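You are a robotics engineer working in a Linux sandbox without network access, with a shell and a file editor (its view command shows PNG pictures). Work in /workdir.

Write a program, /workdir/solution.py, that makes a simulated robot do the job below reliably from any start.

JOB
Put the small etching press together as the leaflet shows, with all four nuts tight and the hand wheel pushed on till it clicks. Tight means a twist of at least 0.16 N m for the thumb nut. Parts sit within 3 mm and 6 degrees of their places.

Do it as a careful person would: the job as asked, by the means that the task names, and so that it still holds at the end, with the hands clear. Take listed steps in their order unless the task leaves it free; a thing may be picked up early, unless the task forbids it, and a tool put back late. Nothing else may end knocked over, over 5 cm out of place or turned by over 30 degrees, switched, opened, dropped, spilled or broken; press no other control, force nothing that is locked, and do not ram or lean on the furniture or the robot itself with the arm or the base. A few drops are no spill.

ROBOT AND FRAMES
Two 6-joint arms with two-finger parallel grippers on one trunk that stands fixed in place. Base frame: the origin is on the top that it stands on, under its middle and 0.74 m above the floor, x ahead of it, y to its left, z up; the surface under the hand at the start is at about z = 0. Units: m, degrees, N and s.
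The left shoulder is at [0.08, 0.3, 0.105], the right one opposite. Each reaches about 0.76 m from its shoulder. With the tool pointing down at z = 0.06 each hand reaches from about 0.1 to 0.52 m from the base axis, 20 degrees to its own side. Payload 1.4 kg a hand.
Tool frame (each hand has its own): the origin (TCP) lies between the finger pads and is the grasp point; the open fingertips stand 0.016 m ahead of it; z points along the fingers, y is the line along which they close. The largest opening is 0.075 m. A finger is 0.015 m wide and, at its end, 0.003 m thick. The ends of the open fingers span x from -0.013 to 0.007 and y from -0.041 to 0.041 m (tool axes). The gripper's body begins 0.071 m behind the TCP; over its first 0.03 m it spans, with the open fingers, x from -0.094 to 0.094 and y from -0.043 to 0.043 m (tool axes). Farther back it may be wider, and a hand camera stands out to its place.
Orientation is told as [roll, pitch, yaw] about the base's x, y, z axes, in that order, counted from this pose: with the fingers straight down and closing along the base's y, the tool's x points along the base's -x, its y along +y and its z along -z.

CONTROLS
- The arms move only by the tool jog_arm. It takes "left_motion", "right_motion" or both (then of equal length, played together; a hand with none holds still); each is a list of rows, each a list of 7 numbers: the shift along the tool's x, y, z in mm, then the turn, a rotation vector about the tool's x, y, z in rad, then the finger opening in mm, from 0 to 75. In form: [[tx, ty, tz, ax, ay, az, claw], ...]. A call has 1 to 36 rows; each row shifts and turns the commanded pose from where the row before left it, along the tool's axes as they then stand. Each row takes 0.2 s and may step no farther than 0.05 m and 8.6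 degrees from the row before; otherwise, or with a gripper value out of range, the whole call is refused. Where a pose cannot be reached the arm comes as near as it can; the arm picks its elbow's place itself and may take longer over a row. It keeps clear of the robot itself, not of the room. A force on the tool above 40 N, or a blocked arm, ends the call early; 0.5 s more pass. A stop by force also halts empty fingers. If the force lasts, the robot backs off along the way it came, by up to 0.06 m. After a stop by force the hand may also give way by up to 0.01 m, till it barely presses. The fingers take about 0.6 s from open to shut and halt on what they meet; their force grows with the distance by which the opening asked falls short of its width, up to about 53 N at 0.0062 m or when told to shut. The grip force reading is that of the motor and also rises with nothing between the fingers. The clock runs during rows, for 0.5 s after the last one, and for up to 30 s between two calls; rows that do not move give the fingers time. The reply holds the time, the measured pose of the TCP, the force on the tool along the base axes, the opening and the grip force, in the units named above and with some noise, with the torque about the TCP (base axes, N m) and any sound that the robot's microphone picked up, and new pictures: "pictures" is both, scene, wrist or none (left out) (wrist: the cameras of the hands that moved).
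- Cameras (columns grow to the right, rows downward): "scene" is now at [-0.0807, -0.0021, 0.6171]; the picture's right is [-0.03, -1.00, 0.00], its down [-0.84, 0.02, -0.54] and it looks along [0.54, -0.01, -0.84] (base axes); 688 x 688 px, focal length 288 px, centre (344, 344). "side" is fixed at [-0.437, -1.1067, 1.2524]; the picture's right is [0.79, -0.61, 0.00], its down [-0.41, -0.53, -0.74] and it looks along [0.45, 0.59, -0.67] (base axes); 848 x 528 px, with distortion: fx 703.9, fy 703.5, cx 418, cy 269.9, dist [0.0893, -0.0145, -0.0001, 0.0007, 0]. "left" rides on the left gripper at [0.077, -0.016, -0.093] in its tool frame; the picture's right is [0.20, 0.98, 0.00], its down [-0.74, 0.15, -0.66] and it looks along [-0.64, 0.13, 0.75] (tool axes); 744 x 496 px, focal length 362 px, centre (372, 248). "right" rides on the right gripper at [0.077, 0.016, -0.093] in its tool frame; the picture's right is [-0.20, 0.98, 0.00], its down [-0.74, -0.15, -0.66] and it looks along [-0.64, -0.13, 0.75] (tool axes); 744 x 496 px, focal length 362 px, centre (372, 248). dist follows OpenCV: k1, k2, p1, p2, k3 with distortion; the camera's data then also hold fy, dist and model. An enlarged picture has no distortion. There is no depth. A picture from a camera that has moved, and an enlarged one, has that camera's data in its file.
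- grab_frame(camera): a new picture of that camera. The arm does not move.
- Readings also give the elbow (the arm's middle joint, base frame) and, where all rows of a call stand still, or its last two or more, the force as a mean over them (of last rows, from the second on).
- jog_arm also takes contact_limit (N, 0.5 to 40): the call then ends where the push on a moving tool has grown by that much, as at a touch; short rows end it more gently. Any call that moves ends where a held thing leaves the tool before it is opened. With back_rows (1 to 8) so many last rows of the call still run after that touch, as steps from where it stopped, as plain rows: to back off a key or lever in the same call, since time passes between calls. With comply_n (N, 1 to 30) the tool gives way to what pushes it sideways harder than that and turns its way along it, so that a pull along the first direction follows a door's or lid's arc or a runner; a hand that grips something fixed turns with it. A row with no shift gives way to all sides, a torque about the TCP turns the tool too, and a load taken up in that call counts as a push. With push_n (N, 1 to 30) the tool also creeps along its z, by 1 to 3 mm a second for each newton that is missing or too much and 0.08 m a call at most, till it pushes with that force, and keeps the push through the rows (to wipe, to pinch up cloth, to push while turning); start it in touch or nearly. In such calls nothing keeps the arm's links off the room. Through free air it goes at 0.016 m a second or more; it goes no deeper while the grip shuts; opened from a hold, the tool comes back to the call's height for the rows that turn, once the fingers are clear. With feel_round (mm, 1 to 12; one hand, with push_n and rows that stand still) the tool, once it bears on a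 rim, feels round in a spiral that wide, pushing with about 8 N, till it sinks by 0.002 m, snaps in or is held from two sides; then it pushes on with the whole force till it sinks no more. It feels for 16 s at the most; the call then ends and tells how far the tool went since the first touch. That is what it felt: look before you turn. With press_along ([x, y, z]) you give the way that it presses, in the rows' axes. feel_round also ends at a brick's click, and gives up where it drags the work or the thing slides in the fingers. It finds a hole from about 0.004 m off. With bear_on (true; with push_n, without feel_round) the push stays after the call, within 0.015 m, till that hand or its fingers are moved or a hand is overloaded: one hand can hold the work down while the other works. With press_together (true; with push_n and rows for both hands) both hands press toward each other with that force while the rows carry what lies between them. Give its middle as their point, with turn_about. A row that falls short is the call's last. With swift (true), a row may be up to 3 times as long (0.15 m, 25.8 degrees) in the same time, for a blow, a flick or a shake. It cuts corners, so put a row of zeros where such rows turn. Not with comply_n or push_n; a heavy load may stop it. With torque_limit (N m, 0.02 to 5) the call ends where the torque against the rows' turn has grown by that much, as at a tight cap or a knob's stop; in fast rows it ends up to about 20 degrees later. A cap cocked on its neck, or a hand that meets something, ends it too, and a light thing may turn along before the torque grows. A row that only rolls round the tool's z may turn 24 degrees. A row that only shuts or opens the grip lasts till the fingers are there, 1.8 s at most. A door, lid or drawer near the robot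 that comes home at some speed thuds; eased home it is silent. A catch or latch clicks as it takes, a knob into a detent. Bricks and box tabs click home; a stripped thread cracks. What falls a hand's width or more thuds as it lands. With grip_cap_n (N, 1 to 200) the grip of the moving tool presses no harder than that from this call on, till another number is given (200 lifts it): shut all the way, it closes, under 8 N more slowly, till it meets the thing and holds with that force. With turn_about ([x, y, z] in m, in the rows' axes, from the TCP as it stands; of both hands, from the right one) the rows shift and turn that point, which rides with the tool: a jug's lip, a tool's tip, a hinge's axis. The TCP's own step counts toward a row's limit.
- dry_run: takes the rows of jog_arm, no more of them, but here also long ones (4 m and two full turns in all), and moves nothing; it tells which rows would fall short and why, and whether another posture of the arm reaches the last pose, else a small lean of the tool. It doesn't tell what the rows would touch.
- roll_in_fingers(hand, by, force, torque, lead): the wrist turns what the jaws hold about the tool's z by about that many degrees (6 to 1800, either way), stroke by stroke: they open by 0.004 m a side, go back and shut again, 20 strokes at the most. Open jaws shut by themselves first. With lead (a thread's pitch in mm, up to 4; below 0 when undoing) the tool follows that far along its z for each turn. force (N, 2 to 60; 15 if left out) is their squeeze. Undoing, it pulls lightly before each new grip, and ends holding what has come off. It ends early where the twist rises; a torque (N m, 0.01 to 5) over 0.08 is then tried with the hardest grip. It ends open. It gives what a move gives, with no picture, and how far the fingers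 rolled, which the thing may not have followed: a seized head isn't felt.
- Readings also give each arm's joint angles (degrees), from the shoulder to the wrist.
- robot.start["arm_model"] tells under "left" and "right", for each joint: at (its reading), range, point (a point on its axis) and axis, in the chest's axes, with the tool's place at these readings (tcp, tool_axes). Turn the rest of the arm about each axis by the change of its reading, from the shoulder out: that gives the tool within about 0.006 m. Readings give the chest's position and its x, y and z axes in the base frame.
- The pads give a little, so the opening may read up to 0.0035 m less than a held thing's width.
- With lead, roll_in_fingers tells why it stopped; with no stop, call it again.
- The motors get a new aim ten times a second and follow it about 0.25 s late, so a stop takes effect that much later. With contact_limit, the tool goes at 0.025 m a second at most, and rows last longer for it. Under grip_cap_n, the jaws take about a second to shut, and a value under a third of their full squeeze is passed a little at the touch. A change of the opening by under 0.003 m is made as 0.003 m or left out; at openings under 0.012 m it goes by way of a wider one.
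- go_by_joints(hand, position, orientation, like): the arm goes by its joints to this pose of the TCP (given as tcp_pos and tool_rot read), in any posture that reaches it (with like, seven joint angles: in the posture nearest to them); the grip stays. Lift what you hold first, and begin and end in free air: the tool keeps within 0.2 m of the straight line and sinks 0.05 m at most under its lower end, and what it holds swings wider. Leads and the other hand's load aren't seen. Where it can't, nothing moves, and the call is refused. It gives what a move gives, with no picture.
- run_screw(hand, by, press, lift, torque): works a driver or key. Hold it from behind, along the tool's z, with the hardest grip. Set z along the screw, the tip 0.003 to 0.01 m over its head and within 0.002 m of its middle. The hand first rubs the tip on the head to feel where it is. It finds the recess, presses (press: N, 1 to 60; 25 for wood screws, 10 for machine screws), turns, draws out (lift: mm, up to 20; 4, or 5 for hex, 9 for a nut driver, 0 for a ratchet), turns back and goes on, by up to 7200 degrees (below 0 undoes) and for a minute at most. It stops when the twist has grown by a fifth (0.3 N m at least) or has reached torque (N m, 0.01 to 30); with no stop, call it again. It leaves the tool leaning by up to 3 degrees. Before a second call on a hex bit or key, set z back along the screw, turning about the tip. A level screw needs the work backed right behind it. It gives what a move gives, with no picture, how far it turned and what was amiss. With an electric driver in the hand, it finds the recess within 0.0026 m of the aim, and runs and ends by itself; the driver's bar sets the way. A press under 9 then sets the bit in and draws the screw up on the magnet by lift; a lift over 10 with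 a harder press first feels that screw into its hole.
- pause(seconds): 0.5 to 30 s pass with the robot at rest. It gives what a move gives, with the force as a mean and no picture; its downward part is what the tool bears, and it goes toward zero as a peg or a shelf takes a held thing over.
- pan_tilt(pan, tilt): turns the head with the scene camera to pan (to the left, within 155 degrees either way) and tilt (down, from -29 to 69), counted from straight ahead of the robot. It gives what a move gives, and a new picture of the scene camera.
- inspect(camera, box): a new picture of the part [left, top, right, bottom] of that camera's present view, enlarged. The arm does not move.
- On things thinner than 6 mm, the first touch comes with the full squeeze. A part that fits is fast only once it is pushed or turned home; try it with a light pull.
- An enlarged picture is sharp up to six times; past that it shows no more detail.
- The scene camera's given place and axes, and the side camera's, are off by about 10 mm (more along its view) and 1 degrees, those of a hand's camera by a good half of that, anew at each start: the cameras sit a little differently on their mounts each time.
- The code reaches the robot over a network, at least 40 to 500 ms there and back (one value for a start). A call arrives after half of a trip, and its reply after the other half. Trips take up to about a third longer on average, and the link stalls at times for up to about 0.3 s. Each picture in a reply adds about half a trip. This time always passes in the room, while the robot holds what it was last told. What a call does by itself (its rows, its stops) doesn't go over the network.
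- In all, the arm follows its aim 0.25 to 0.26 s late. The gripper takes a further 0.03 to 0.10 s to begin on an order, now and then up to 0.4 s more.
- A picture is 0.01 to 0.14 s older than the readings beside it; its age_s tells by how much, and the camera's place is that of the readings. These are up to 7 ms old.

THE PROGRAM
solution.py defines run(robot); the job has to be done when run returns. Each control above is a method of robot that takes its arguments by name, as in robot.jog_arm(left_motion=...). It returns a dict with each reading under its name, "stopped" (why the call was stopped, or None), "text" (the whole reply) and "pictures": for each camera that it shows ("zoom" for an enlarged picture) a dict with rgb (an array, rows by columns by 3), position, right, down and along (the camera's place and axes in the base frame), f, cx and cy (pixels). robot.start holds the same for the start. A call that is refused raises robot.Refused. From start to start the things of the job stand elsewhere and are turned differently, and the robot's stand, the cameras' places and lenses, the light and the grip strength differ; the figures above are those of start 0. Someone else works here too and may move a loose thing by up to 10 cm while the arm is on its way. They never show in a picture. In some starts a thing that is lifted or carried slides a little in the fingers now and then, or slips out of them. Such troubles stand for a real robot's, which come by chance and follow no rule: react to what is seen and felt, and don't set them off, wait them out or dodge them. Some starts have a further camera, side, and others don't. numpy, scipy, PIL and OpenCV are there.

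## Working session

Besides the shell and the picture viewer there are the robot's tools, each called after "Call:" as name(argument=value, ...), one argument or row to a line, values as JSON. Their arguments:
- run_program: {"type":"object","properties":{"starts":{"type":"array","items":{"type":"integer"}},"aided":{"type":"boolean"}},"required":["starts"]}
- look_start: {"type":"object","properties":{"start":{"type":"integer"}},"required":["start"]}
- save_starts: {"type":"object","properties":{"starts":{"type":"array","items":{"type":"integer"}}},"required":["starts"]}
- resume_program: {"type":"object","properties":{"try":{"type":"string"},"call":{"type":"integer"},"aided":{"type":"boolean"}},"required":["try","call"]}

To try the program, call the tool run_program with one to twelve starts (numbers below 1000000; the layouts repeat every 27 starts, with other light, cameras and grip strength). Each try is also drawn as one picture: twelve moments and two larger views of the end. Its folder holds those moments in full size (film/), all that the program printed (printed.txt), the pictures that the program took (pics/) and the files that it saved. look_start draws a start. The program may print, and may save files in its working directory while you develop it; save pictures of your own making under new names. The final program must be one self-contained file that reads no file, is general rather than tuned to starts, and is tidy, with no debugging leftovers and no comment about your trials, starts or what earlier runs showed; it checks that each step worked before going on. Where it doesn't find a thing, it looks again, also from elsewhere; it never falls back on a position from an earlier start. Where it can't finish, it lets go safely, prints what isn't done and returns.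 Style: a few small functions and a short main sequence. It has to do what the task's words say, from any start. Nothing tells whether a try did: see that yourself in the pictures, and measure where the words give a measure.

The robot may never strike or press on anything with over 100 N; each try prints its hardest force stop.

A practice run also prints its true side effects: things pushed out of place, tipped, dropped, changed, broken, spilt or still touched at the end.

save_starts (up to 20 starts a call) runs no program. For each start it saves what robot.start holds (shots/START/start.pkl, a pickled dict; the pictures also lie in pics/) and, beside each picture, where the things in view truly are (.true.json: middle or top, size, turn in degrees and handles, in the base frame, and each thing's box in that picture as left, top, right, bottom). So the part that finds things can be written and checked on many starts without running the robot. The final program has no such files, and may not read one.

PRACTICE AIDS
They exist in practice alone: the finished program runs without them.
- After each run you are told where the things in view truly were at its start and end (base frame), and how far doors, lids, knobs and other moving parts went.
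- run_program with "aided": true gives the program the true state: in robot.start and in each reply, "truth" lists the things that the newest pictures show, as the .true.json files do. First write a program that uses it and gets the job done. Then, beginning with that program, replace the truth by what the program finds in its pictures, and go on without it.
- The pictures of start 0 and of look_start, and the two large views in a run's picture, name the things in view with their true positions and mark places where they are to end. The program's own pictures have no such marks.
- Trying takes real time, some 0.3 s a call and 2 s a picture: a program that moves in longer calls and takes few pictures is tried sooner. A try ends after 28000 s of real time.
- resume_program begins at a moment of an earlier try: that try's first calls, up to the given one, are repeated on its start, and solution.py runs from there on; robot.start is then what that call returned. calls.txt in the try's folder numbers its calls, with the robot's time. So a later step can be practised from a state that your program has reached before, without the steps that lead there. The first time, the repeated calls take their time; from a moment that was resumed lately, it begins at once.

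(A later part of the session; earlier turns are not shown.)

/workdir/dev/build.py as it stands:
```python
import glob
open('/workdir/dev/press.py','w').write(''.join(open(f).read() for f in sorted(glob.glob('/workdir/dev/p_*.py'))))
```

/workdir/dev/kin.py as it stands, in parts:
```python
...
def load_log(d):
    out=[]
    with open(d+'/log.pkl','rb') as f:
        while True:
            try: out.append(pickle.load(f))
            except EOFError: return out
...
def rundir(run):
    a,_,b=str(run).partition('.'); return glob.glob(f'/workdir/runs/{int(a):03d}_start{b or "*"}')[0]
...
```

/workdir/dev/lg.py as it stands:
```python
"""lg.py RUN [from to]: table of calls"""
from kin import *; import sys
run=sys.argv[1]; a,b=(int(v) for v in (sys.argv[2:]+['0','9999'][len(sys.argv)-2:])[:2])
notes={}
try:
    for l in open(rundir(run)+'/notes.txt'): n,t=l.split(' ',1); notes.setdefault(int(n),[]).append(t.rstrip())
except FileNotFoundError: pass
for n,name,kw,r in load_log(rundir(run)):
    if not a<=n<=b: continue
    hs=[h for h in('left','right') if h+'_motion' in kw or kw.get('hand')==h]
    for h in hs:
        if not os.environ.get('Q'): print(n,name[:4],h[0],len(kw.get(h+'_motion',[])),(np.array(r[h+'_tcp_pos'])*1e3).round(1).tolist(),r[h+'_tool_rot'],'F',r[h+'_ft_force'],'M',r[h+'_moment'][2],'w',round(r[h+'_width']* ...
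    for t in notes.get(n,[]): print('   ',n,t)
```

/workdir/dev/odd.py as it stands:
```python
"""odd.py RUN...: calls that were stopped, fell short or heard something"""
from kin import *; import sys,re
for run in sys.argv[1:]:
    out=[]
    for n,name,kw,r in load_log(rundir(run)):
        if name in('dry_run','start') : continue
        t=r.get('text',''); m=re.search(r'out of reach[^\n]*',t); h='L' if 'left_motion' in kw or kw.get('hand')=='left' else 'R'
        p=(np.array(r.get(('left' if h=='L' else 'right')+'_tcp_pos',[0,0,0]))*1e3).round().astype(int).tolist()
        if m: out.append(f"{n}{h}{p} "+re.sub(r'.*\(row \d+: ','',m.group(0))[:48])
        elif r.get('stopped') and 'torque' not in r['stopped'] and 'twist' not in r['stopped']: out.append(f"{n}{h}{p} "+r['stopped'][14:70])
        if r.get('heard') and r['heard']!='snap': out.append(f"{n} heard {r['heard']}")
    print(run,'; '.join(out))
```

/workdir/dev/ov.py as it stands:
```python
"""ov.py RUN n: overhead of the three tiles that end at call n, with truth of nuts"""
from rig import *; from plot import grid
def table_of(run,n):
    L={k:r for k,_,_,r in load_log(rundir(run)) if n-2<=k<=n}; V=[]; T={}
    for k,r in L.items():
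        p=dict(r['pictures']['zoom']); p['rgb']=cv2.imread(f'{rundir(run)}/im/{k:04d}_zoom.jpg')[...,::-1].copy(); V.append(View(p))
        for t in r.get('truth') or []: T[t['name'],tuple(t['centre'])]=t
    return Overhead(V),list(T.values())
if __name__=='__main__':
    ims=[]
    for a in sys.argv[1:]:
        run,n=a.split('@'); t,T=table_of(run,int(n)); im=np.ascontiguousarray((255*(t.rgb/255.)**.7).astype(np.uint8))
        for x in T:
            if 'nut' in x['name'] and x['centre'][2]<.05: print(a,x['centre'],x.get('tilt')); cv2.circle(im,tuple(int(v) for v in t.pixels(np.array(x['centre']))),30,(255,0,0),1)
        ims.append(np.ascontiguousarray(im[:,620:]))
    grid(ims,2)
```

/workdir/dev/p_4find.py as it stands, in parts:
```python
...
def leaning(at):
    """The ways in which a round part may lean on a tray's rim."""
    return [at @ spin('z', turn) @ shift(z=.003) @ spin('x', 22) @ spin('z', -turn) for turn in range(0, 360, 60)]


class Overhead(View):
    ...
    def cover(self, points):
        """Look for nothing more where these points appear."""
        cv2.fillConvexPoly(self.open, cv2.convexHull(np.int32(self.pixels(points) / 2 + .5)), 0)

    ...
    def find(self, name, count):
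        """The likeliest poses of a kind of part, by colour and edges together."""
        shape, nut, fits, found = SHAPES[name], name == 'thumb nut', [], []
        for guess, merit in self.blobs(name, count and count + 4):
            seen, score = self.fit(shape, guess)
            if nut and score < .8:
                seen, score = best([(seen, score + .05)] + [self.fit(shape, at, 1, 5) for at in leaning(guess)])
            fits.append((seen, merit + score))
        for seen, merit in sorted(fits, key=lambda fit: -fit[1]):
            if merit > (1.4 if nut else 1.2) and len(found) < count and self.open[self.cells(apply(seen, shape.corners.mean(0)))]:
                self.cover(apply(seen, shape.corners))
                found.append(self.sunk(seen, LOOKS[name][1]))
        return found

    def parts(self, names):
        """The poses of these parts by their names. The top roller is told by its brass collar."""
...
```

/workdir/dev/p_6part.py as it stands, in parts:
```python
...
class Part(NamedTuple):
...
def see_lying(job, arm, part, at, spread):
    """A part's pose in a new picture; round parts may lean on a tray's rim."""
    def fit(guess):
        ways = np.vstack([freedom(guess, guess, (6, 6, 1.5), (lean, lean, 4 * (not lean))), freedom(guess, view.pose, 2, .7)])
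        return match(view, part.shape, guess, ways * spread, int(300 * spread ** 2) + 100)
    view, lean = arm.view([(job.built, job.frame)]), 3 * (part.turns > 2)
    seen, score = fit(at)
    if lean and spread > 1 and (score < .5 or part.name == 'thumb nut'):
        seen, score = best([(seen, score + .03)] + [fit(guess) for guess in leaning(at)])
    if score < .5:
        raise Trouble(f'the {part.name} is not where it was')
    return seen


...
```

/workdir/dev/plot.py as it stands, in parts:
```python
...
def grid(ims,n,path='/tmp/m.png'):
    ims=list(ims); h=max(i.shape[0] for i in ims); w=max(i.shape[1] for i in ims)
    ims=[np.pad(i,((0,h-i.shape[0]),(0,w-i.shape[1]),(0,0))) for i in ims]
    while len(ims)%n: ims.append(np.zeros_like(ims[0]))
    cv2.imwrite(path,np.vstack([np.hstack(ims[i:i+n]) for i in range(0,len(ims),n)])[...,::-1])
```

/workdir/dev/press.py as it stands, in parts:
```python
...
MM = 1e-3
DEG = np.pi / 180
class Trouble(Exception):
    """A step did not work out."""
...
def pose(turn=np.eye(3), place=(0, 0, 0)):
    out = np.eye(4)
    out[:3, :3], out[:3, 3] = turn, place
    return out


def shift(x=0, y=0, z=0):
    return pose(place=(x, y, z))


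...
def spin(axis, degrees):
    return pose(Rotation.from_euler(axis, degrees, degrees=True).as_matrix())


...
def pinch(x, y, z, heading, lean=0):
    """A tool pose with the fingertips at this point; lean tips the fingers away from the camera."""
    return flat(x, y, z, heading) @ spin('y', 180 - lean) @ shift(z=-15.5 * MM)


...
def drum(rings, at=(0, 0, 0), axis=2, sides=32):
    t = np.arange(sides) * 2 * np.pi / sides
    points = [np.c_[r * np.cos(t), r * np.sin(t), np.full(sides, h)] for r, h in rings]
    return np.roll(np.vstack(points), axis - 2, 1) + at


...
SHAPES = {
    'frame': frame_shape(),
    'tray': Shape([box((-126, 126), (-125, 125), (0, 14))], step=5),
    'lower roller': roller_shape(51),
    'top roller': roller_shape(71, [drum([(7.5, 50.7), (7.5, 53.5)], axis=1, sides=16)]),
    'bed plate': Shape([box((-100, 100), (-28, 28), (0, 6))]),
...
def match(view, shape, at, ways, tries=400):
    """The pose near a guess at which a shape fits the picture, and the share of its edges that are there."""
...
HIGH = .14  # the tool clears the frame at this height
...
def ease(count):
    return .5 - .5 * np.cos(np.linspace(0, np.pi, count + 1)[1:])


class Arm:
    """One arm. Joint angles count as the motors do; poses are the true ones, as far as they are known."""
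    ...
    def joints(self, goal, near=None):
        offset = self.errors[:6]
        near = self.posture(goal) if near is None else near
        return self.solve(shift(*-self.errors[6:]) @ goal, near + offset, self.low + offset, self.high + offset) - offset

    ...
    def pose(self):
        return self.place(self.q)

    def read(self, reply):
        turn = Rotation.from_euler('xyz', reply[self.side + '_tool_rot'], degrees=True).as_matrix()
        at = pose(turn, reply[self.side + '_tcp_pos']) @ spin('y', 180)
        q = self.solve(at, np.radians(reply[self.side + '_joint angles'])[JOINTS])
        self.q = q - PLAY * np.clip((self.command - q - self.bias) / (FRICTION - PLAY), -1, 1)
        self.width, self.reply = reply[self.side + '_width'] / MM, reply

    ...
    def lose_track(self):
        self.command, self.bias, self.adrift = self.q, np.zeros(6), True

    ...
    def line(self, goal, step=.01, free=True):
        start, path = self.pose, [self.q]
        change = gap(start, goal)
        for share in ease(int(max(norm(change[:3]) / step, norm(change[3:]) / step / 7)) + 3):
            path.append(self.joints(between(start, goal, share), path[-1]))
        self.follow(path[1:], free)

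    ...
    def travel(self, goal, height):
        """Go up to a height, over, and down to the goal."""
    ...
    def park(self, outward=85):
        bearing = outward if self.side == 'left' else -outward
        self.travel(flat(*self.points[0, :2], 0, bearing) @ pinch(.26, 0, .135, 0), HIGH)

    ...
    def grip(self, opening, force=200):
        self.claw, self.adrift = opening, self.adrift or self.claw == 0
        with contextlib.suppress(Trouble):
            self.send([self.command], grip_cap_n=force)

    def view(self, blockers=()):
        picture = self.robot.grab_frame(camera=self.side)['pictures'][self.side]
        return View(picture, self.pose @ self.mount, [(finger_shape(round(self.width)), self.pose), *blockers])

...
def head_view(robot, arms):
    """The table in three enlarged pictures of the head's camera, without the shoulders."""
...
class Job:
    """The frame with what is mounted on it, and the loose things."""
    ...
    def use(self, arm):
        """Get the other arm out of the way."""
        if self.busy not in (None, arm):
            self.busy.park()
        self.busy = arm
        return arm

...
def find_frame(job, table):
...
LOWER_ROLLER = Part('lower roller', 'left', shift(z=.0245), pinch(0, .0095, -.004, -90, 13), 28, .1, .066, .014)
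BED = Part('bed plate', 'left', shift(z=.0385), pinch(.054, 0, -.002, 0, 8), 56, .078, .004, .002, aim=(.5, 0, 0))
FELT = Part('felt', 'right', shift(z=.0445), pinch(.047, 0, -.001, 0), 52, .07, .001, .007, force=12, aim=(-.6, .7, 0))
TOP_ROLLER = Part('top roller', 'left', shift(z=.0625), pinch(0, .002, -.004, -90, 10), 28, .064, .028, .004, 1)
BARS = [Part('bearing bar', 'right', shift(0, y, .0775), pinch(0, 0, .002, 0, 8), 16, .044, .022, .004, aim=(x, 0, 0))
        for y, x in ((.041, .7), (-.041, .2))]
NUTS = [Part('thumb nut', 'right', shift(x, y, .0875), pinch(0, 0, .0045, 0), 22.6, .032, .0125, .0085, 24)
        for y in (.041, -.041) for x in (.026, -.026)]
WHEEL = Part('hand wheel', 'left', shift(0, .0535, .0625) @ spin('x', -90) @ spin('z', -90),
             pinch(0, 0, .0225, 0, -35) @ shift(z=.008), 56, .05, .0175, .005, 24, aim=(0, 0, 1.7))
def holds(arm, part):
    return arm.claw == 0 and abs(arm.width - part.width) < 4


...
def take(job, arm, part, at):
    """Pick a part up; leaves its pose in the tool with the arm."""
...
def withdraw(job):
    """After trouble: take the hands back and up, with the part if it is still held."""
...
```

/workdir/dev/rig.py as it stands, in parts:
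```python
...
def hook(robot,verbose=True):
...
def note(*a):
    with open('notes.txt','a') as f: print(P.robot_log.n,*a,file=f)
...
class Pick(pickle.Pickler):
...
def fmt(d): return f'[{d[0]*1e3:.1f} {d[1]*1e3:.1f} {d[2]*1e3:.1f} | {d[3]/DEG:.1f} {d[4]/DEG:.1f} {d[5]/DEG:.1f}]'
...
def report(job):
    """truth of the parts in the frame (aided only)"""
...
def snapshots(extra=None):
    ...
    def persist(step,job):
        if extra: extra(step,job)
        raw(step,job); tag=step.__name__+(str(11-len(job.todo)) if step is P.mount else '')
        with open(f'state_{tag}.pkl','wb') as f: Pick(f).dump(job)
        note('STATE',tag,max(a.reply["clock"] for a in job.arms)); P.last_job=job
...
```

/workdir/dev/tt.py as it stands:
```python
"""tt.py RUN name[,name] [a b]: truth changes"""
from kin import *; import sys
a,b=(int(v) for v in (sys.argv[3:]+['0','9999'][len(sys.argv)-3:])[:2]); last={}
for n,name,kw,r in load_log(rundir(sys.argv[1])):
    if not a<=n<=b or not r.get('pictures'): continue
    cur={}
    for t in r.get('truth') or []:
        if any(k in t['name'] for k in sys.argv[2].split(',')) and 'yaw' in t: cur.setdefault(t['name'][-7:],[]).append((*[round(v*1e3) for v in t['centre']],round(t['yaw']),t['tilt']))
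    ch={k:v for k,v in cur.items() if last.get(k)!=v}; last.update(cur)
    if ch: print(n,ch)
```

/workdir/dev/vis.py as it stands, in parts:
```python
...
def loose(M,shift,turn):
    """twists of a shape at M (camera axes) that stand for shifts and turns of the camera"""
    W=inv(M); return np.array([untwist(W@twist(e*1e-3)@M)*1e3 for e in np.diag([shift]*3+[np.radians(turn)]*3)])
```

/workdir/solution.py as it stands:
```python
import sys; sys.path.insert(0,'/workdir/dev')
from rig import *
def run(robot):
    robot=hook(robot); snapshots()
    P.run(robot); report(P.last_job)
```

View /workdir/runs/030_start59/film.png

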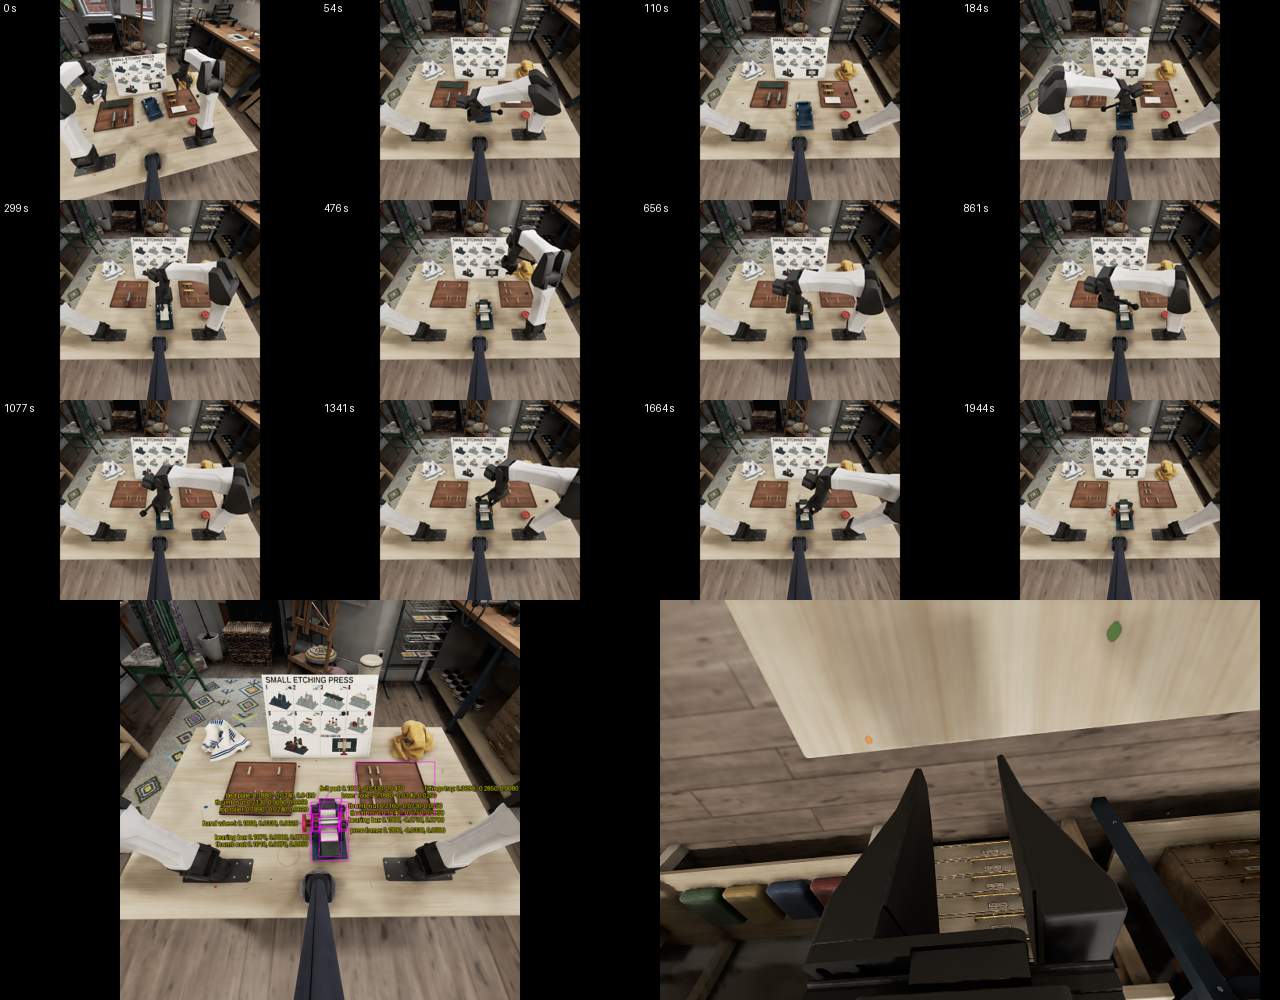

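```bash
cd /workdir; sed -n '100,104p' runs/030_start59/calls.txt | cut -c1-300; cat > dev/final.py <<'E'
"""writes the clean program"""
import glob,re,sys
s=''.join(open(f).read() for f in sorted(glob.glob('/workdir/dev/p_*.py')))
s=''.join(l for l in s.splitlines(True) if not re.match(r'\s*note\(',l))
open(sys.argv[1],'w').write(s); compile(s,'x','exec')
print(len(s.splitlines()),'lines; longest',max(map(len,s.splitlines())),[w for w in('note','fmt(','robot_log') if w in s])
E
python3 dev/final.py /tmp/clean.py; awk 'length>125{print FILENAME": "FNR": "length}' /tmp/clean.py | wc -l
```

```text
100 188.3 s jog_arm
101 188.4 s grab_frame
102 190.1 s jog_arm
103 190.2 s dry_run
104 191.6 s jog_arm
1317 lines; longest 137 []
8
```

```bash
cd /workdir/dev; python3 tt.py 26.0 "bed plate" 100 135 | cut -c1-150; python3 lg.py 26.0 111 117 | grep -v "match\|follow" | cut -c1-420
```

```text
100 {'d plate': [(449, 314, 16, -93, 0)]}
115 {'d plate': [(449, 313, 41, -94, 1)]}
127 {'d plate': [(476, 332, 16, -91, 4)]}
    111 STEER [-0.2 0.2 -0.7 | -0.4 0.4 0.6]
112 jog_ l 8 [451.4, 368.3, 27.2] [-0.4, -9.2, 84.6] F [1.0, 0.9, 3.9] M -0.06 w 74.4 0   
113 jog_ l 1 [451.5, 368.2, 26.7] [-0.5, -9.2, 84.6] F [3.5, 1.5, 7.4] M -0.04 w 55.2 53   
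114 jog_ l 6 [451.8, 368.4, 52.8] [0.1, -9.2, 84.5] F [-0.8, 1.2, -4.6] M -0.03 w 55.2 53   
    115 HELD [2.3 1.9 0.7 | -0.9 0.1 1.4]
116 jog_ l 7 [451.8, 368.7, 136.5] [-0.3, -9.2, 84.6] F [-0.6, 0.2, 0.2] M -0.01 w 0.0 42  stopped in row 7 (left hand): the held thing left the tool; the commanded pose is now the measured one ['stopped in row 7 (left hand): the held thing left the tool; the commanded pose is now the measured one']
    116 TROUBLE the left arm was stopped (stopped in row 7 (left hand): the held thing left the tool; the commanded pose is now the measured one)
117 jog_ l 2 [451.8, 368.7, 136.5] [-0.3, -9.2, 84.6] F [0.4, 0.1, 0.0] M -0.03 w 0.0 41   
```

```bash
cd /workdir/dev; cat > drop1.py <<'E'
import sys; sys.path.insert(0,'/workdir/dev')
from rig import *
def truths(job):
    T={}
    for n,name,kw,r in load_log('.')[-4:]:
        for t in r.get('truth') or []: T[t['name'],tuple(t['centre'])]=t
    return [t for t in T.values() if 'yaw' in t]
def run(robot):
    robot=hook(robot); job=Job(robot,[LOWER_ROLLER, BED, FELT, TOP_ROLLER, *BARS, *NUTS, WHEEL]); rng=np.random.default_rng(int(os.getcwd().split('start')[1]))
    persist(wake,job); persist(place_frame,job); loose={k:list(v) for k,v in job.loose.items()}; out=[]
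    for part in [*NUTS,*BARS,WHEEL._replace(grip=pinch(0,0,.017,0),side='right'),TOP_ROLLER,LOWER_ROLLER,FELT]:
        arm=getattr(job,part.side)
        try:
            at=loose[part.name].pop(0); job.loose=loose; take(job,arm,part,at)
            arm.line(shift(z=.135-arm.pose[2,3])@arm.pose,.02); moving=rng.random()<.5
            if moving:
                change=arm.joints(job.frame@pinch(0,0,.12,0))-arm.q; count=int(np.abs(change/(.07,.07,.07,.1,.1,.12)).max())+4
                rows,steps=arm.rows([arm.command+change*s for s in ease(count)]); k=rng.integers(0,max(1,len(rows)//2))
                for r in rows[k:]: r[6]=min(75.,part.width+20)
                arm.read(robot.jog_arm(**{arm.side+'_motion':rows})); arm.lose_track(); arm.claw=rows[-1][6]
            else: arm.grip(min(75,part.width+20))
        except (Trouble,robot.Refused,IndexError) as e: print('x',part.name,e); withdraw(job); continue
        for a in job.arms: a.park()
        job.busy=None; before=[t['centre'] for t in out[-1]] if out else [t['centre'] for t in robot.start['truth']]
        head_view(robot,job.arms); T=truths(job); out.append(T)
        new=[t for t in T if t['name'].startswith(part.name) and min(norm(np.subtract(t['centre'],b)) for b in before)>.0015]
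        note('DROP',part.name,moving,(at[:2,3]*1e3).round().tolist(),[(t['centre'],t['yaw'],t['tilt']) for t in new])
        if new and part.side=='right':
            with contextlib.suppress(Trouble):
                x,y,_=new[0]['centre']; h=np.arctan2(y+.3,x-.08)/DEG
                job.use(arm).travel(shift(x,y,.07)@pinch(0,0,.01,h)@shift(x=.02),HIGH); arm.view(); note('WRIST',part.name,new[0]['centre'])
    with open('state_end.pkl','wb') as f: Pick(f).dump(job)
E
cp drop1.py ../solution.py
```

```text
(no output)
```

Call:
run_program(
  starts=[90,91,93,94],
  aided=true,
)

```text
start 90: the program ran to its end; ended at 641 s after 354 calls; force stops 0; side effects: ep upper was dropped, not set down; ep bar0 was dropped, not set down; ep bar1 was dropped, not set down; picture: runs/031_start90/film.png
truly, at the start (base frame, m): press frame middle [0.358, -0.005, 0.05], turned 172.0 degrees; lower roller middle [0.33, 0.199, 0.019], turned -89.0 degrees; bed plate middle [0.449, 0.271, 0.016], turned -89.0 degrees; felt pad middle [0.295, -0.24, 0.015], turned -90.0 degrees; top roller middle [0.319, 0.274, 0.019], turned -89.0 degrees; bearing bar middle [0.375, -0.22, 0.016], turned -90.0 degrees; bearing bar middle [0.44, -0.22, 0.016], turned -90.0 degrees; thumb nut middle [0.215, -0.454, 0.007], turned 104.0 degrees; thumb nut middle [0.425, -0.384, 0.012], turned 15.0 degrees; thumb nut middle [0.335, -0.352, 0.012], turned 142.0 degrees; thumb nut middle [0.435, -0.501, 0.007], turned -140.0 degrees; hand wheel middle [0.222, -0.259, 0.015], turned -7.0 degrees; roller tray middle [0.374, 0.27, 0.007], turned -89.0 degrees; fittings tray middle [0.365, -0.28, 0.008], turned -90.0 degrees; yellow t-shirt middle [0.603, -0.421,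 0.032], its own corners (two of the hem, then the upper outer ends) [[0.524, -0.425, 0.001], [0.596, -0.417, 0.001], [0.652, -0.519, 0.001], [0.548, -0.344, 0.001]], the middle of its top edge [0.687, -0.443, 0.005], 21% lying open; fern print tea towel middle [0.614, 0.422, 0.029], its own corners [[0.506, 0.454, 0.001], [0.582, 0.358, 0.001], [0.649, 0.361, 0.001], [0.599, 0.512, 0.001]], 22% lying open
truly, at the end (base frame, m):

start 91: the program ran to its end; ended at 663 s after 355 calls; force stops 0; side effects: none; picture: runs/031_start91/film.png
truly, at the start (base frame, m): press frame middle [0.391, 0.037, 0.05], turned 114.0 degrees; lower roller middle [0.322, 0.234, 0.019], turned -91.0 degrees; bed plate middle [0.443, 0.303, 0.016], turned -91.0 degrees; felt pad middle [0.295, -0.19, 0.015], turned -90.0 degrees; top roller middle [0.313, 0.309, 0.019], turned -91.0 degrees; bearing bar middle [0.375, -0.17, 0.016], turned -90.0 degrees; bearing bar middle [0.44, -0.17, 0.016], turned -90.0 degrees; thumb nut middle [0.459, -0.447, 0.007], turned 97.0 degrees; thumb nut middle [0.363, -0.298, 0.012], turned 175.0 degrees; thumb nut middle [0.414, -0.325, 0.012], turned -149.0 degrees; thumb nut middle [0.417, -0.384, 0.007], turned 28.0 degrees; hand wheel middle [0.211, -0.341, 0.015], turned -50.0 degrees; roller tray middle [0.368, 0.303, 0.007], turned -91.0 degrees; fittings tray middle [0.365, -0.23, 0.008], turned -90.0 degrees; yellow t-shirt middle [0.603, -0.371, 0.032], its own corners (two of the hem, then the upper outer ends) [[0.524, -0.375, 0.001], [0.596, -0.367, 0.001], [0.652, -0.469, 0.001], [0.548, -0.294, 0.001]], the middle of its top edge [0.687, -0.393, 0.005], 21% lying open; fern print tea towel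 middle [0.614, 0.472, 0.029], its own corners [[0.506, 0.504, 0.001], [0.582, 0.408, 0.001], [0.649, 0.411, 0.001], [0.599, 0.562, 0.001]], 22% lying open
truly, at the end (base frame, m): 
x thumb nut the thumb nut is not where it was

start 93: the program ran to its end; ended at 736 s after 355 calls; force stops 0; side effects: none; picture: runs/031_start93/film.png
truly, at the start (base frame, m): press frame middle [0.377, 0.046, 0.05], turned 160.0 degrees; lower roller middle [0.323, 0.215, 0.019], turned -87.0 degrees; bed plate middle [0.44, 0.29, 0.016], turned -87.0 degrees; felt pad middle [0.295, -0.19, 0.015], turned -90.0 degrees; top roller middle [0.31, 0.289, 0.019], turned -87.0 degrees; bearing bar middle [0.375, -0.17, 0.016], turned -90.0 degrees; bearing bar middle [0.44, -0.17, 0.016], turned -90.0 degrees; thumb nut middle [0.443, -0.253, 0.012], turned -45.0 degrees; thumb nut middle [0.384, -0.279, 0.012], turned 165.0 degrees; thumb nut middle [0.459, -0.402, 0.007], turned 48.0 degrees; thumb nut middle [0.322, -0.402, 0.007], turned 63.0 degrees; hand wheel middle [0.21, -0.336, 0.015], turned 54.0 degrees; roller tray middle [0.365, 0.287, 0.007], turned -87.0 degrees; fittings tray middle [0.365, -0.23, 0.008], turned -90.0 degrees; yellow t-shirt middle [0.603, -0.371, 0.032], its own corners (two of the hem, then the upper outer ends) [[0.524, -0.375, 0.001], [0.596, -0.367, 0.001], [0.652, -0.469, 0.001], [0.548, -0.294, 0.001]], the middle of its top edge [0.687, -0.393, 0.005], 21% lying open; fern print tea towel middle [0.614, 0.472, 0.029], its own corners [[0.506, 0.504, 0.001], [0.582, 0.408, 0.001], [0.649, 0.411, 0.001], [0.599, 0.562, 0.001]], 22% lying open
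truly, at the end (base frame, m): press frame middle [0.19, -0.01, 0.05], turned 173.0 degrees; lower roller middle [0.315, 0.173, 0.019], turned 93.0 degrees; bed plate middle [0.44, 0.29, 0.016], turned -87.0 degrees; felt pad middle [0.297, -0.188, 0.015], turned -90.0 degrees; top roller middle [0.274, 0.263, 0.019], turned 81.0 degrees; bearing bar middle [0.359, -0.154, 0.026], turned -97.0 degrees; bearing bar middle [0.439, -0.17, 0.016], turned -90.0 degrees; thumb nut middle [0.443, -0.246, 0.012], turned -45.0 degrees; thumb nut middle [0.384, -0.279, 0.012], turned 164.0 degrees; thumb nut middle [0.55, -0.437, 0.007], turned 85.0 degrees; thumb nut middle [0.326, -0.404, 0.007], turned 63.0 degrees; hand wheel middle [0.225, -0.319, 0.015], turned 62.0 degrees; fittings tray middle [0.365, -0.23, 0.008], turned -90.0 degrees; yellow t-shirt middle [0.603, -0.371, 0.032], its own corners (two of the hem, then the upper outer ends) [[0.524, -0.375, 0.001], [0.596, -0.367, 0.001], [0.652, -0.469, 0.001], [0.548, -0.294, 0.001]], the middle of its top edge [0.687, -0.393, 0.005], 20% lying open; press leaflet middle [0.609, 0.004, 0.133], turned -90.0 degrees; roller tray middle [0.365, 0.286, 0.007], turned -87.0 degrees

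start 94: the program ran to its end; ended at 613 s after 350 calls; force stops 0; side effects: none; picture: runs/031_start94/film.png
truly, at the start (base frame, m): press frame middle [0.358, 0.009, 0.05], turned 179.0 degrees; lower roller middle [0.327, 0.179, 0.019], turned -86.0 degrees; bed plate middle [0.442, 0.257, 0.016], turned -86.0 degrees; felt pad middle [0.297, -0.234, 0.015], turned -95.0 degrees; top roller middle [0.312, 0.253, 0.019], turned -86.0 degrees; bearing bar middle [0.378, -0.22, 0.016], turned -95.0 degrees; bearing bar middle [0.443, -0.226, 0.016], turned -95.0 degrees; thumb nut middle [0.462, -0.392, 0.012], turned -103.0 degrees; thumb nut middle [0.277, -0.471, 0.007], turned 78.0 degrees; thumb nut middle [0.412, -0.327, 0.012], turned 70.0 degrees; thumb nut middle [0.418, -0.485, 0.007], turned -121.0 degrees; hand wheel middle [0.299, -0.385, 0.02], turned -30.0 degrees; roller tray middle [0.367, 0.252, 0.007], turned -86.0 degrees; fittings tray middle [0.363, -0.279, 0.008], turned -95.0 degrees; yellow t-shirt middle [0.603, -0.421, 0.032], its own corners (two of the hem, then the upper outer ends) [[0.524, -0.425, 0.001], [0.596, -0.417, 0.001], [0.652, -0.519, 0.001], [0.548, -0.344, 0.001]], the middle of its top edge [0.687, -0.443, 0.005], 21% lying open; fern print tea towel middle [0.614, 0.422, 0.029], its own corners [[0.506, 0.454, 0.001], [0.582, 0.358, 0.001], [0.649, 0.361, 0.001], [0.599, 0.512, 0.001]], 22% lying open
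truly, at the end (base frame, m): press frame middle [0.194, -0.021, 0.05], turned -179.0 degrees; lower roller middle [0.314, 0.141, 0.019], turned -86.0 degrees; bed plate middle [0.442, 0.255, 0.016], turned -86.0 degrees; felt pad middle [0.298, -0.233, 0.015], turned -95.0 degrees; top roller middle [0.337, 0.225, 0.019], turned -93.0 degrees; bearing bar middle [0.378, -0.221, 0.016], turned -95.0 degrees; bearing bar middle [0.443, -0.226, 0.016], turned -94.0 degrees; thumb nut middle [0.399, -0.253, 0.012], turned -98.0 degrees; thumb nut middle [0.277, -0.47, 0.007], turned 80.0 degrees; thumb nut middle [0.266, -0.088, 0.007], turned 49.0 degrees; thumb nut middle [0.439, -0.313, 0.012], turned -112.0 degrees; hand wheel middle [0.302, -0.381, 0.02], turned -29.0 degrees; fittings tray middle [0.364, -0.28, 0.008], turned -94.0 degrees; roller tray middle [0.367, 0.249, 0.007], turned -86.0 degrees
```

```bash
cd /workdir/runs; for s in 90 91 93 94; do echo == $s; grep -h "DROP" 031_start$s/notes.txt | sed 's/DROP //; s/0\././g; s/\.0,/,/g; s/\.0\]/]/' | cut -c1-120; grep -h "FRAME\|TROUBLE" 031_start$s/notes.txt | cut -c1-50 | tr '\n' ';'; echo; done; cd ../dev; python3 odd.py 31.90 31.91 31.93 31.94 | sed 's/[0-9]* heard [a-z]*;//g' | cut -c1-300
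```

```text
== 90
109 thumb nut True [338, -351] []
134 thumb nut False [214, -449] [([.213, -.454, .007], 104, 0)]
164 thumb nut True [429, -384] [([.404, -.296, .012], , 0)]
194 thumb nut False [434, -497] [([.522, -.55, .011], -119, 90)]
222 bearing bar True [377, -218] [([.339, -.176, .017], -88, 90)]
254 bearing bar False [442, -218] [([.435, -.222, .016], -9, 0)]
282 hand wheel True [222, -256] []
306 top roller True [334, 278] []
329 lower roller False [334, 202] []
354 felt False [297, -238] []
12 FRAME [-165.8 -25.7 0.0 | 0.0 0.0 7.9] [([0.358;34 FRAME [-45.2 -12.4 0.0 | 0.0 0.0 2.7] [([0.238,;57 FRAME [7.9 -6.9 0.0 | 0.0 0.0 2.7] [([0.177, -0;
== 91
140 thumb nut True [397, -315] [([.368, -.282, .012], 176, 0), ([.424, -.24, .012], -149, 0)]
170 thumb nut False [435, -431] []
196 thumb nut True [348, -289] []
223 bearing bar False [358, -164] []
251 bearing bar False [421, -164] []
275 hand wheel True [197, -329] []
305 top roller True [312, 305] []
329 lower roller False [31, 231] []
355 felt True [28, -183] []
12 FRAME [-193.5 -59.1 0.0 | 0.0 0.0 66.9] [([0.39;57 FRAME [-0.4 -45.6 0.0 | 0.0 0.0 7.4] [([0.185, ;79 FRAME [-6.8 -4.9 0.0 | 0.0 0.0 1.8] [([0.191, -;
== 93
112 thumb nut False [321, -396] [([.326, -.404, .007], 63, 0)]
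139 thumb nut False [385, -273] []
165 thumb nut True [444, -246] [([.443, -.246, .012], -45, 0)]
193 thumb nut False [458, -393] [([.55, -.437, .007], 85, 180)]
221 bearing bar True [372, -163] [([.359, -.154, .026], -97, 0)]
251 bearing bar False [437, -161] []
275 hand wheel True [209, -331] [([.225, -.319, .015], 62, 0)]
304 top roller True [308, 297] [([.272, .253, .019], 81, 90)]
327 lower roller False [313, 221] [([.315, .173, .019], 93, 90)]
352 felt False [291, -184] [([.297, -.188, .015], -9, 0)]
12 FRAME [-188.7 -73.9 0.0 | 0.0 0.0 19.0] [([0.37;37 FRAME [-34.0 -19.2 0.0 | 0.0 0.0 4.3] [([0.235,;64 FRAME [2.0 -8.4 0.0 | 0.0 0.0 2.6] [([0.19, -0.;
== 94
108 thumb nut True [416, -32] [([.266, -.088, .007], 49, 0)]
135 thumb nut False [278, -467] []
161 thumb nut True [422, -478] [([.438, -.313, .012], -112, 0)]
190 thumb nut True [468, -386] [([.399, -.253, .012], -98, 180)]
218 bearing bar False [376, -211] []
245 bearing bar False [442, -215] []
269 hand wheel True [302, -383] [([.302, -.381, .02], -29, 0)]
297 top roller False [307, 266] [([.337, .225, .019], -93, 90)]
321 lower roller True [313, 191] [([.314, .141, .019], -86, 90)]
350 felt False [293, -227] []
12 FRAME [-162.6 -40.0 0.0 | 0.0 0.0 -0.2] [([0.35;34 FRAME [-42.6 -11.1 0.0 | 0.0 0.0 0.2] [([0.247,;62 FRAME [6.1 -5.0 0.0 | 0.0 0.0 0.2] [([0.194, -0;
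31.90         346 heard thud
31.91         347 heard thud
31.93         344 heard thud
31.94        342 heard thud
```

```bash
cd /workdir/dev; cat > ov4.py <<'E'
from ov import *
ims=[]
for run in sys.argv[1:]:
    n=[n for n,name,kw,r in load_log(rundir(run)) if name=='inspect'][-1]
    t,T=table_of(run,n); im=np.ascontiguousarray((255*(t.rgb/255.)**.7).astype(np.uint8))
    print(run,n,[(x['name'][:7],[round(v*1e3) for v in x['centre']],x['tilt']) for x in T if 'tilt' in x and any(k in x['name'] for k in('nut','bar','wheel',' roller'))])
    ims.append(cv2.resize(im[:560,230:1280],None,fx=.7,fy=.7,interpolation=cv2.INTER_AREA))
grid(ims,2)
E
python3 ov4.py 31.90 31.91 31.93 31.94
```

```text
31.90 354 []
31.91 355 []
31.93 352 [('lower r', [315, 173, 19], 90), ('top rol', [274, 263, 19], 90), ('bearing', [359, -154, 26], 0), ('bearing', [439, -170, 16], 0), ('thumb n', [443, -246, 12], 0), ('thumb n', [384, -279, 12], 0), ('thumb n', [550, -437, 7], 180), ('thumb n', [326, -404, 7], 0), ('hand wh', [225, -319, 15], 0)]
31.94 350 [('lower r', [314, 141, 19], 90), ('top rol', [337, 225, 19], 90), ('bearing', [378, -221, 16], 0), ('bearing', [443, -226, 16], 0), ('thumb n', [399, -253, 12], 180), ('thumb n', [277, -470, 7], 0), ('thumb n', [266, -88, 7], 0), ('thumb n', [439, -313, 12], 0), ('hand wh', [302, -381, 20], 0)]
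```

View /tmp/m.png

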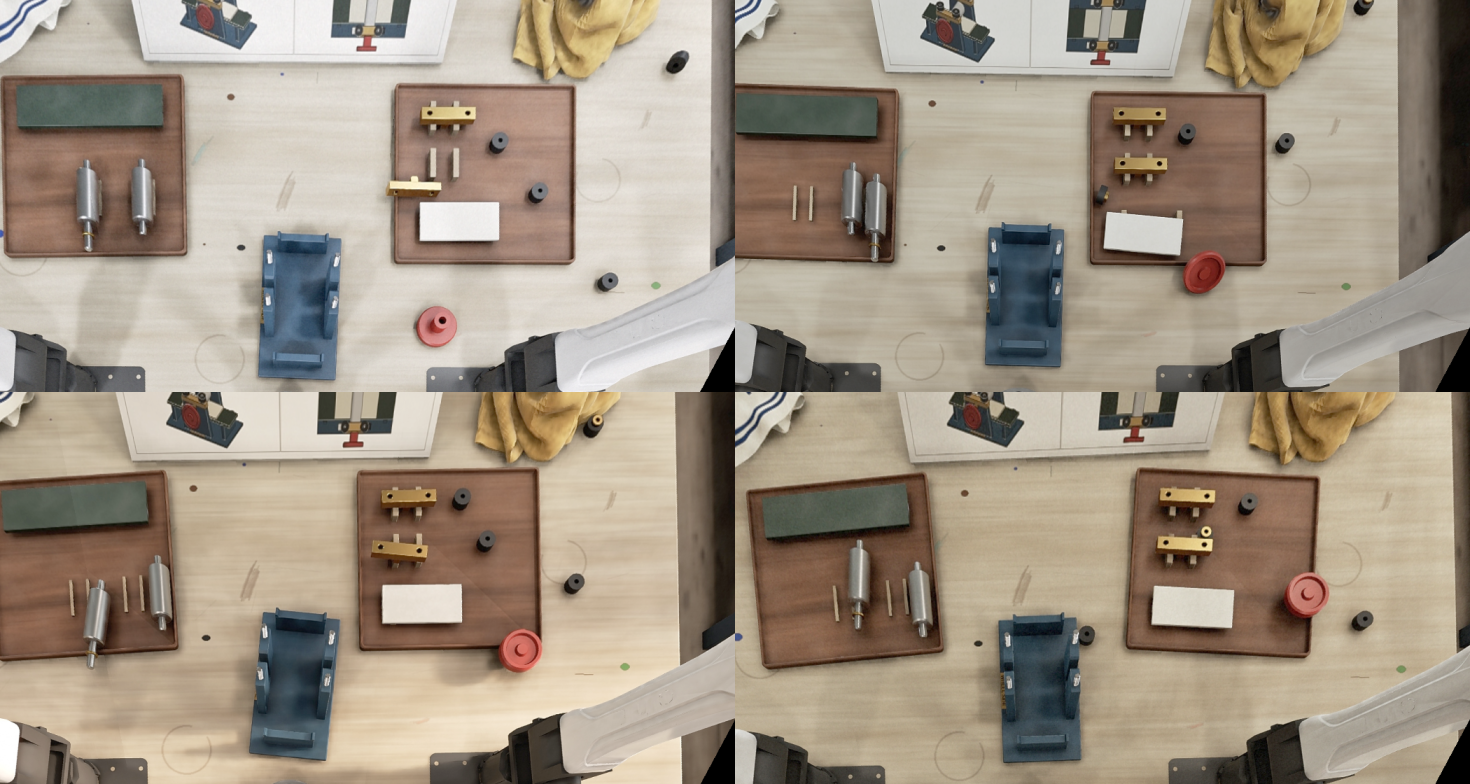

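```bash
cd /workdir/dev; python3 - <<'E'
def sub(f,a,b):
    s=open(f).read(); assert s.count(a)==1,(f,a,s.count(a)); open(f,'w').write(s.replace(a,b))
sub('p_6part.py',"(lean, lean, 4 * (not lean))), freedom","turns), freedom")
sub('p_6part.py',"""    view, lean = arm.view([(job.built, job.frame)]), 3 * (part.turns > 2)
    seen, score = fit(at)
    if lean and spread""","""    view, turns = arm.view([(job.built, job.frame)]), (3, 3, 0) if part.turns > 2 else (.7, .7, 4)
    seen, score = fit(at)
    if part.turns > 2 and spread""")
sub('p_4find.py',"            if nut and score < .8:\n","            if score < {'thumb nut': .8, 'hand wheel': .6}.get(name, 0):\n")
sub('p_4find.py',"""    return [at @ spin('z', turn) @ shift(z=.003) @ spin('x', 22) @ spin('z', -turn) for turn in range(0, 360, 60)]""",
"""    return [at @ spin('z', turn) @ shift(z=.003) @ spin('x', 26) @ spin('z', -turn) for turn in range(0, 360, 60)]""")
E
python3 build.py; cat > ov5.py <<'E'
from ov import *
for run in sys.argv[1:]:
    n=[n for n,name,kw,r in load_log(rundir(run)) if name=='inspect'][-1]
    t,T=table_of(run,n); job=type('J',(),dict(frame=None,built=SHAPES['frame'],drift=np.eye(4),frame_moved=lambda s,a:None))()
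    find_frame(job,t)
    for y in (.3,-.3): t.cover(MM * drum([(45, 0), (45, 150)]) + (.08,y,0))
    f=t.parts([p.name for p in [LOWER_ROLLER, BED, FELT, TOP_ROLLER, *BARS, *NUTS, WHEEL]])
    print(run,{k[:7]:[(a[:2,3]*1e3).round().astype(int).tolist() for a in v] for k,v in f.items()})
E
python3 ov5.py 31.90 31.91 31.93 31.94
```

```text
31.90 {'bed pla': [[453, 274]], 'felt': [[295, -240]], 'hand wh': [[143, -202]], 'bearing': [[437, -221]], 'lower r': [[325, 201]], 'thumb n': [[407, -296], [337, -352], [212, -450], [513, -546]], 'top rol': [[324, 276]]}
31.91 {'bed pla': [[441, 300]], 'felt': [[277, -168]], 'hand wh': [[218, -248]], 'bearing': [[368, -163], [436, -161]], 'lower r': [[322, 236]], 'thumb n': [[407, -369], [420, -231]], 'top rol': [[306, 203]]}
31.93 {'bed pla': [[442, 295]], 'felt': [[307, -187]], 'hand wh': [[237, -319]], 'bearing': [[376, -155], [449, -166]], 'lower r': [[319, 176]], 'thumb n': [[457, -244], [398, -279], [339, -403]], 'top rol': [[285, 264]]}
31.94 {'bed pla': [[435, 259]], 'felt': [[303, -237]], 'hand wh': [[313, -389]], 'bearing': [[384, -223], [450, -226]], 'lower r': [[309, 141]], 'thumb n': [[450, -316], [287, -477], [266, -90]], 'top rol': [[340, 226]]}
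```

```bash
cd /workdir/dev; cat > inj.py <<'E'
import sys; sys.path.insert(0,'/workdir/dev')
from rig import *
PLAN={81:{1:4,9:5},82:{0:4,10:4},84:{2:4,5:4},85:{3:4,8:3},87:{1:3,4:6},88:{0:3,3:3,9:4}}
def inject(plan):
    send=P.Arm.send; state=dict(k=0,job=None)
    def snd(arm,commands,**o):
        job=state['job']
        if job and job.todo and arm.side==job.todo[0].side and holds(arm,job.todo[0]):
            i=11-len(job.todo); state['k']+=1
            if plan.get(i)==state['k']:
                del plan[i]; rows,steps=arm.rows(commands); rows=rows[:36]; m=len(rows)*2//3
                for r in rows[m:]: r[6]=min(75.,job.todo[0].width+12)
                arm.read(arm.robot.jog_arm(**{arm.side+'_motion':rows[:m+3]})); arm.read(arm.robot.jog_arm(**{arm.side+'_motion':[[0]*7]}))
                note('INJECT',job.todo[0].name); arm.lose_track(); raise Trouble('injected slip')
        else: state['k']=0 if job and job.todo and arm.side==job.todo[0].side else state['k']
        send(arm,commands,**o)
    P.Arm.send=snd
    return lambda step,job: state.update(job=job)
def run(robot):
    robot=hook(robot); snapshots(inject(dict(PLAN.get(int(os.getcwd().split('start')[1]),{}))))
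    P.run(robot); report(P.last_job)
E
cp inj.py ../solution.py
```

```text
(no output)
```

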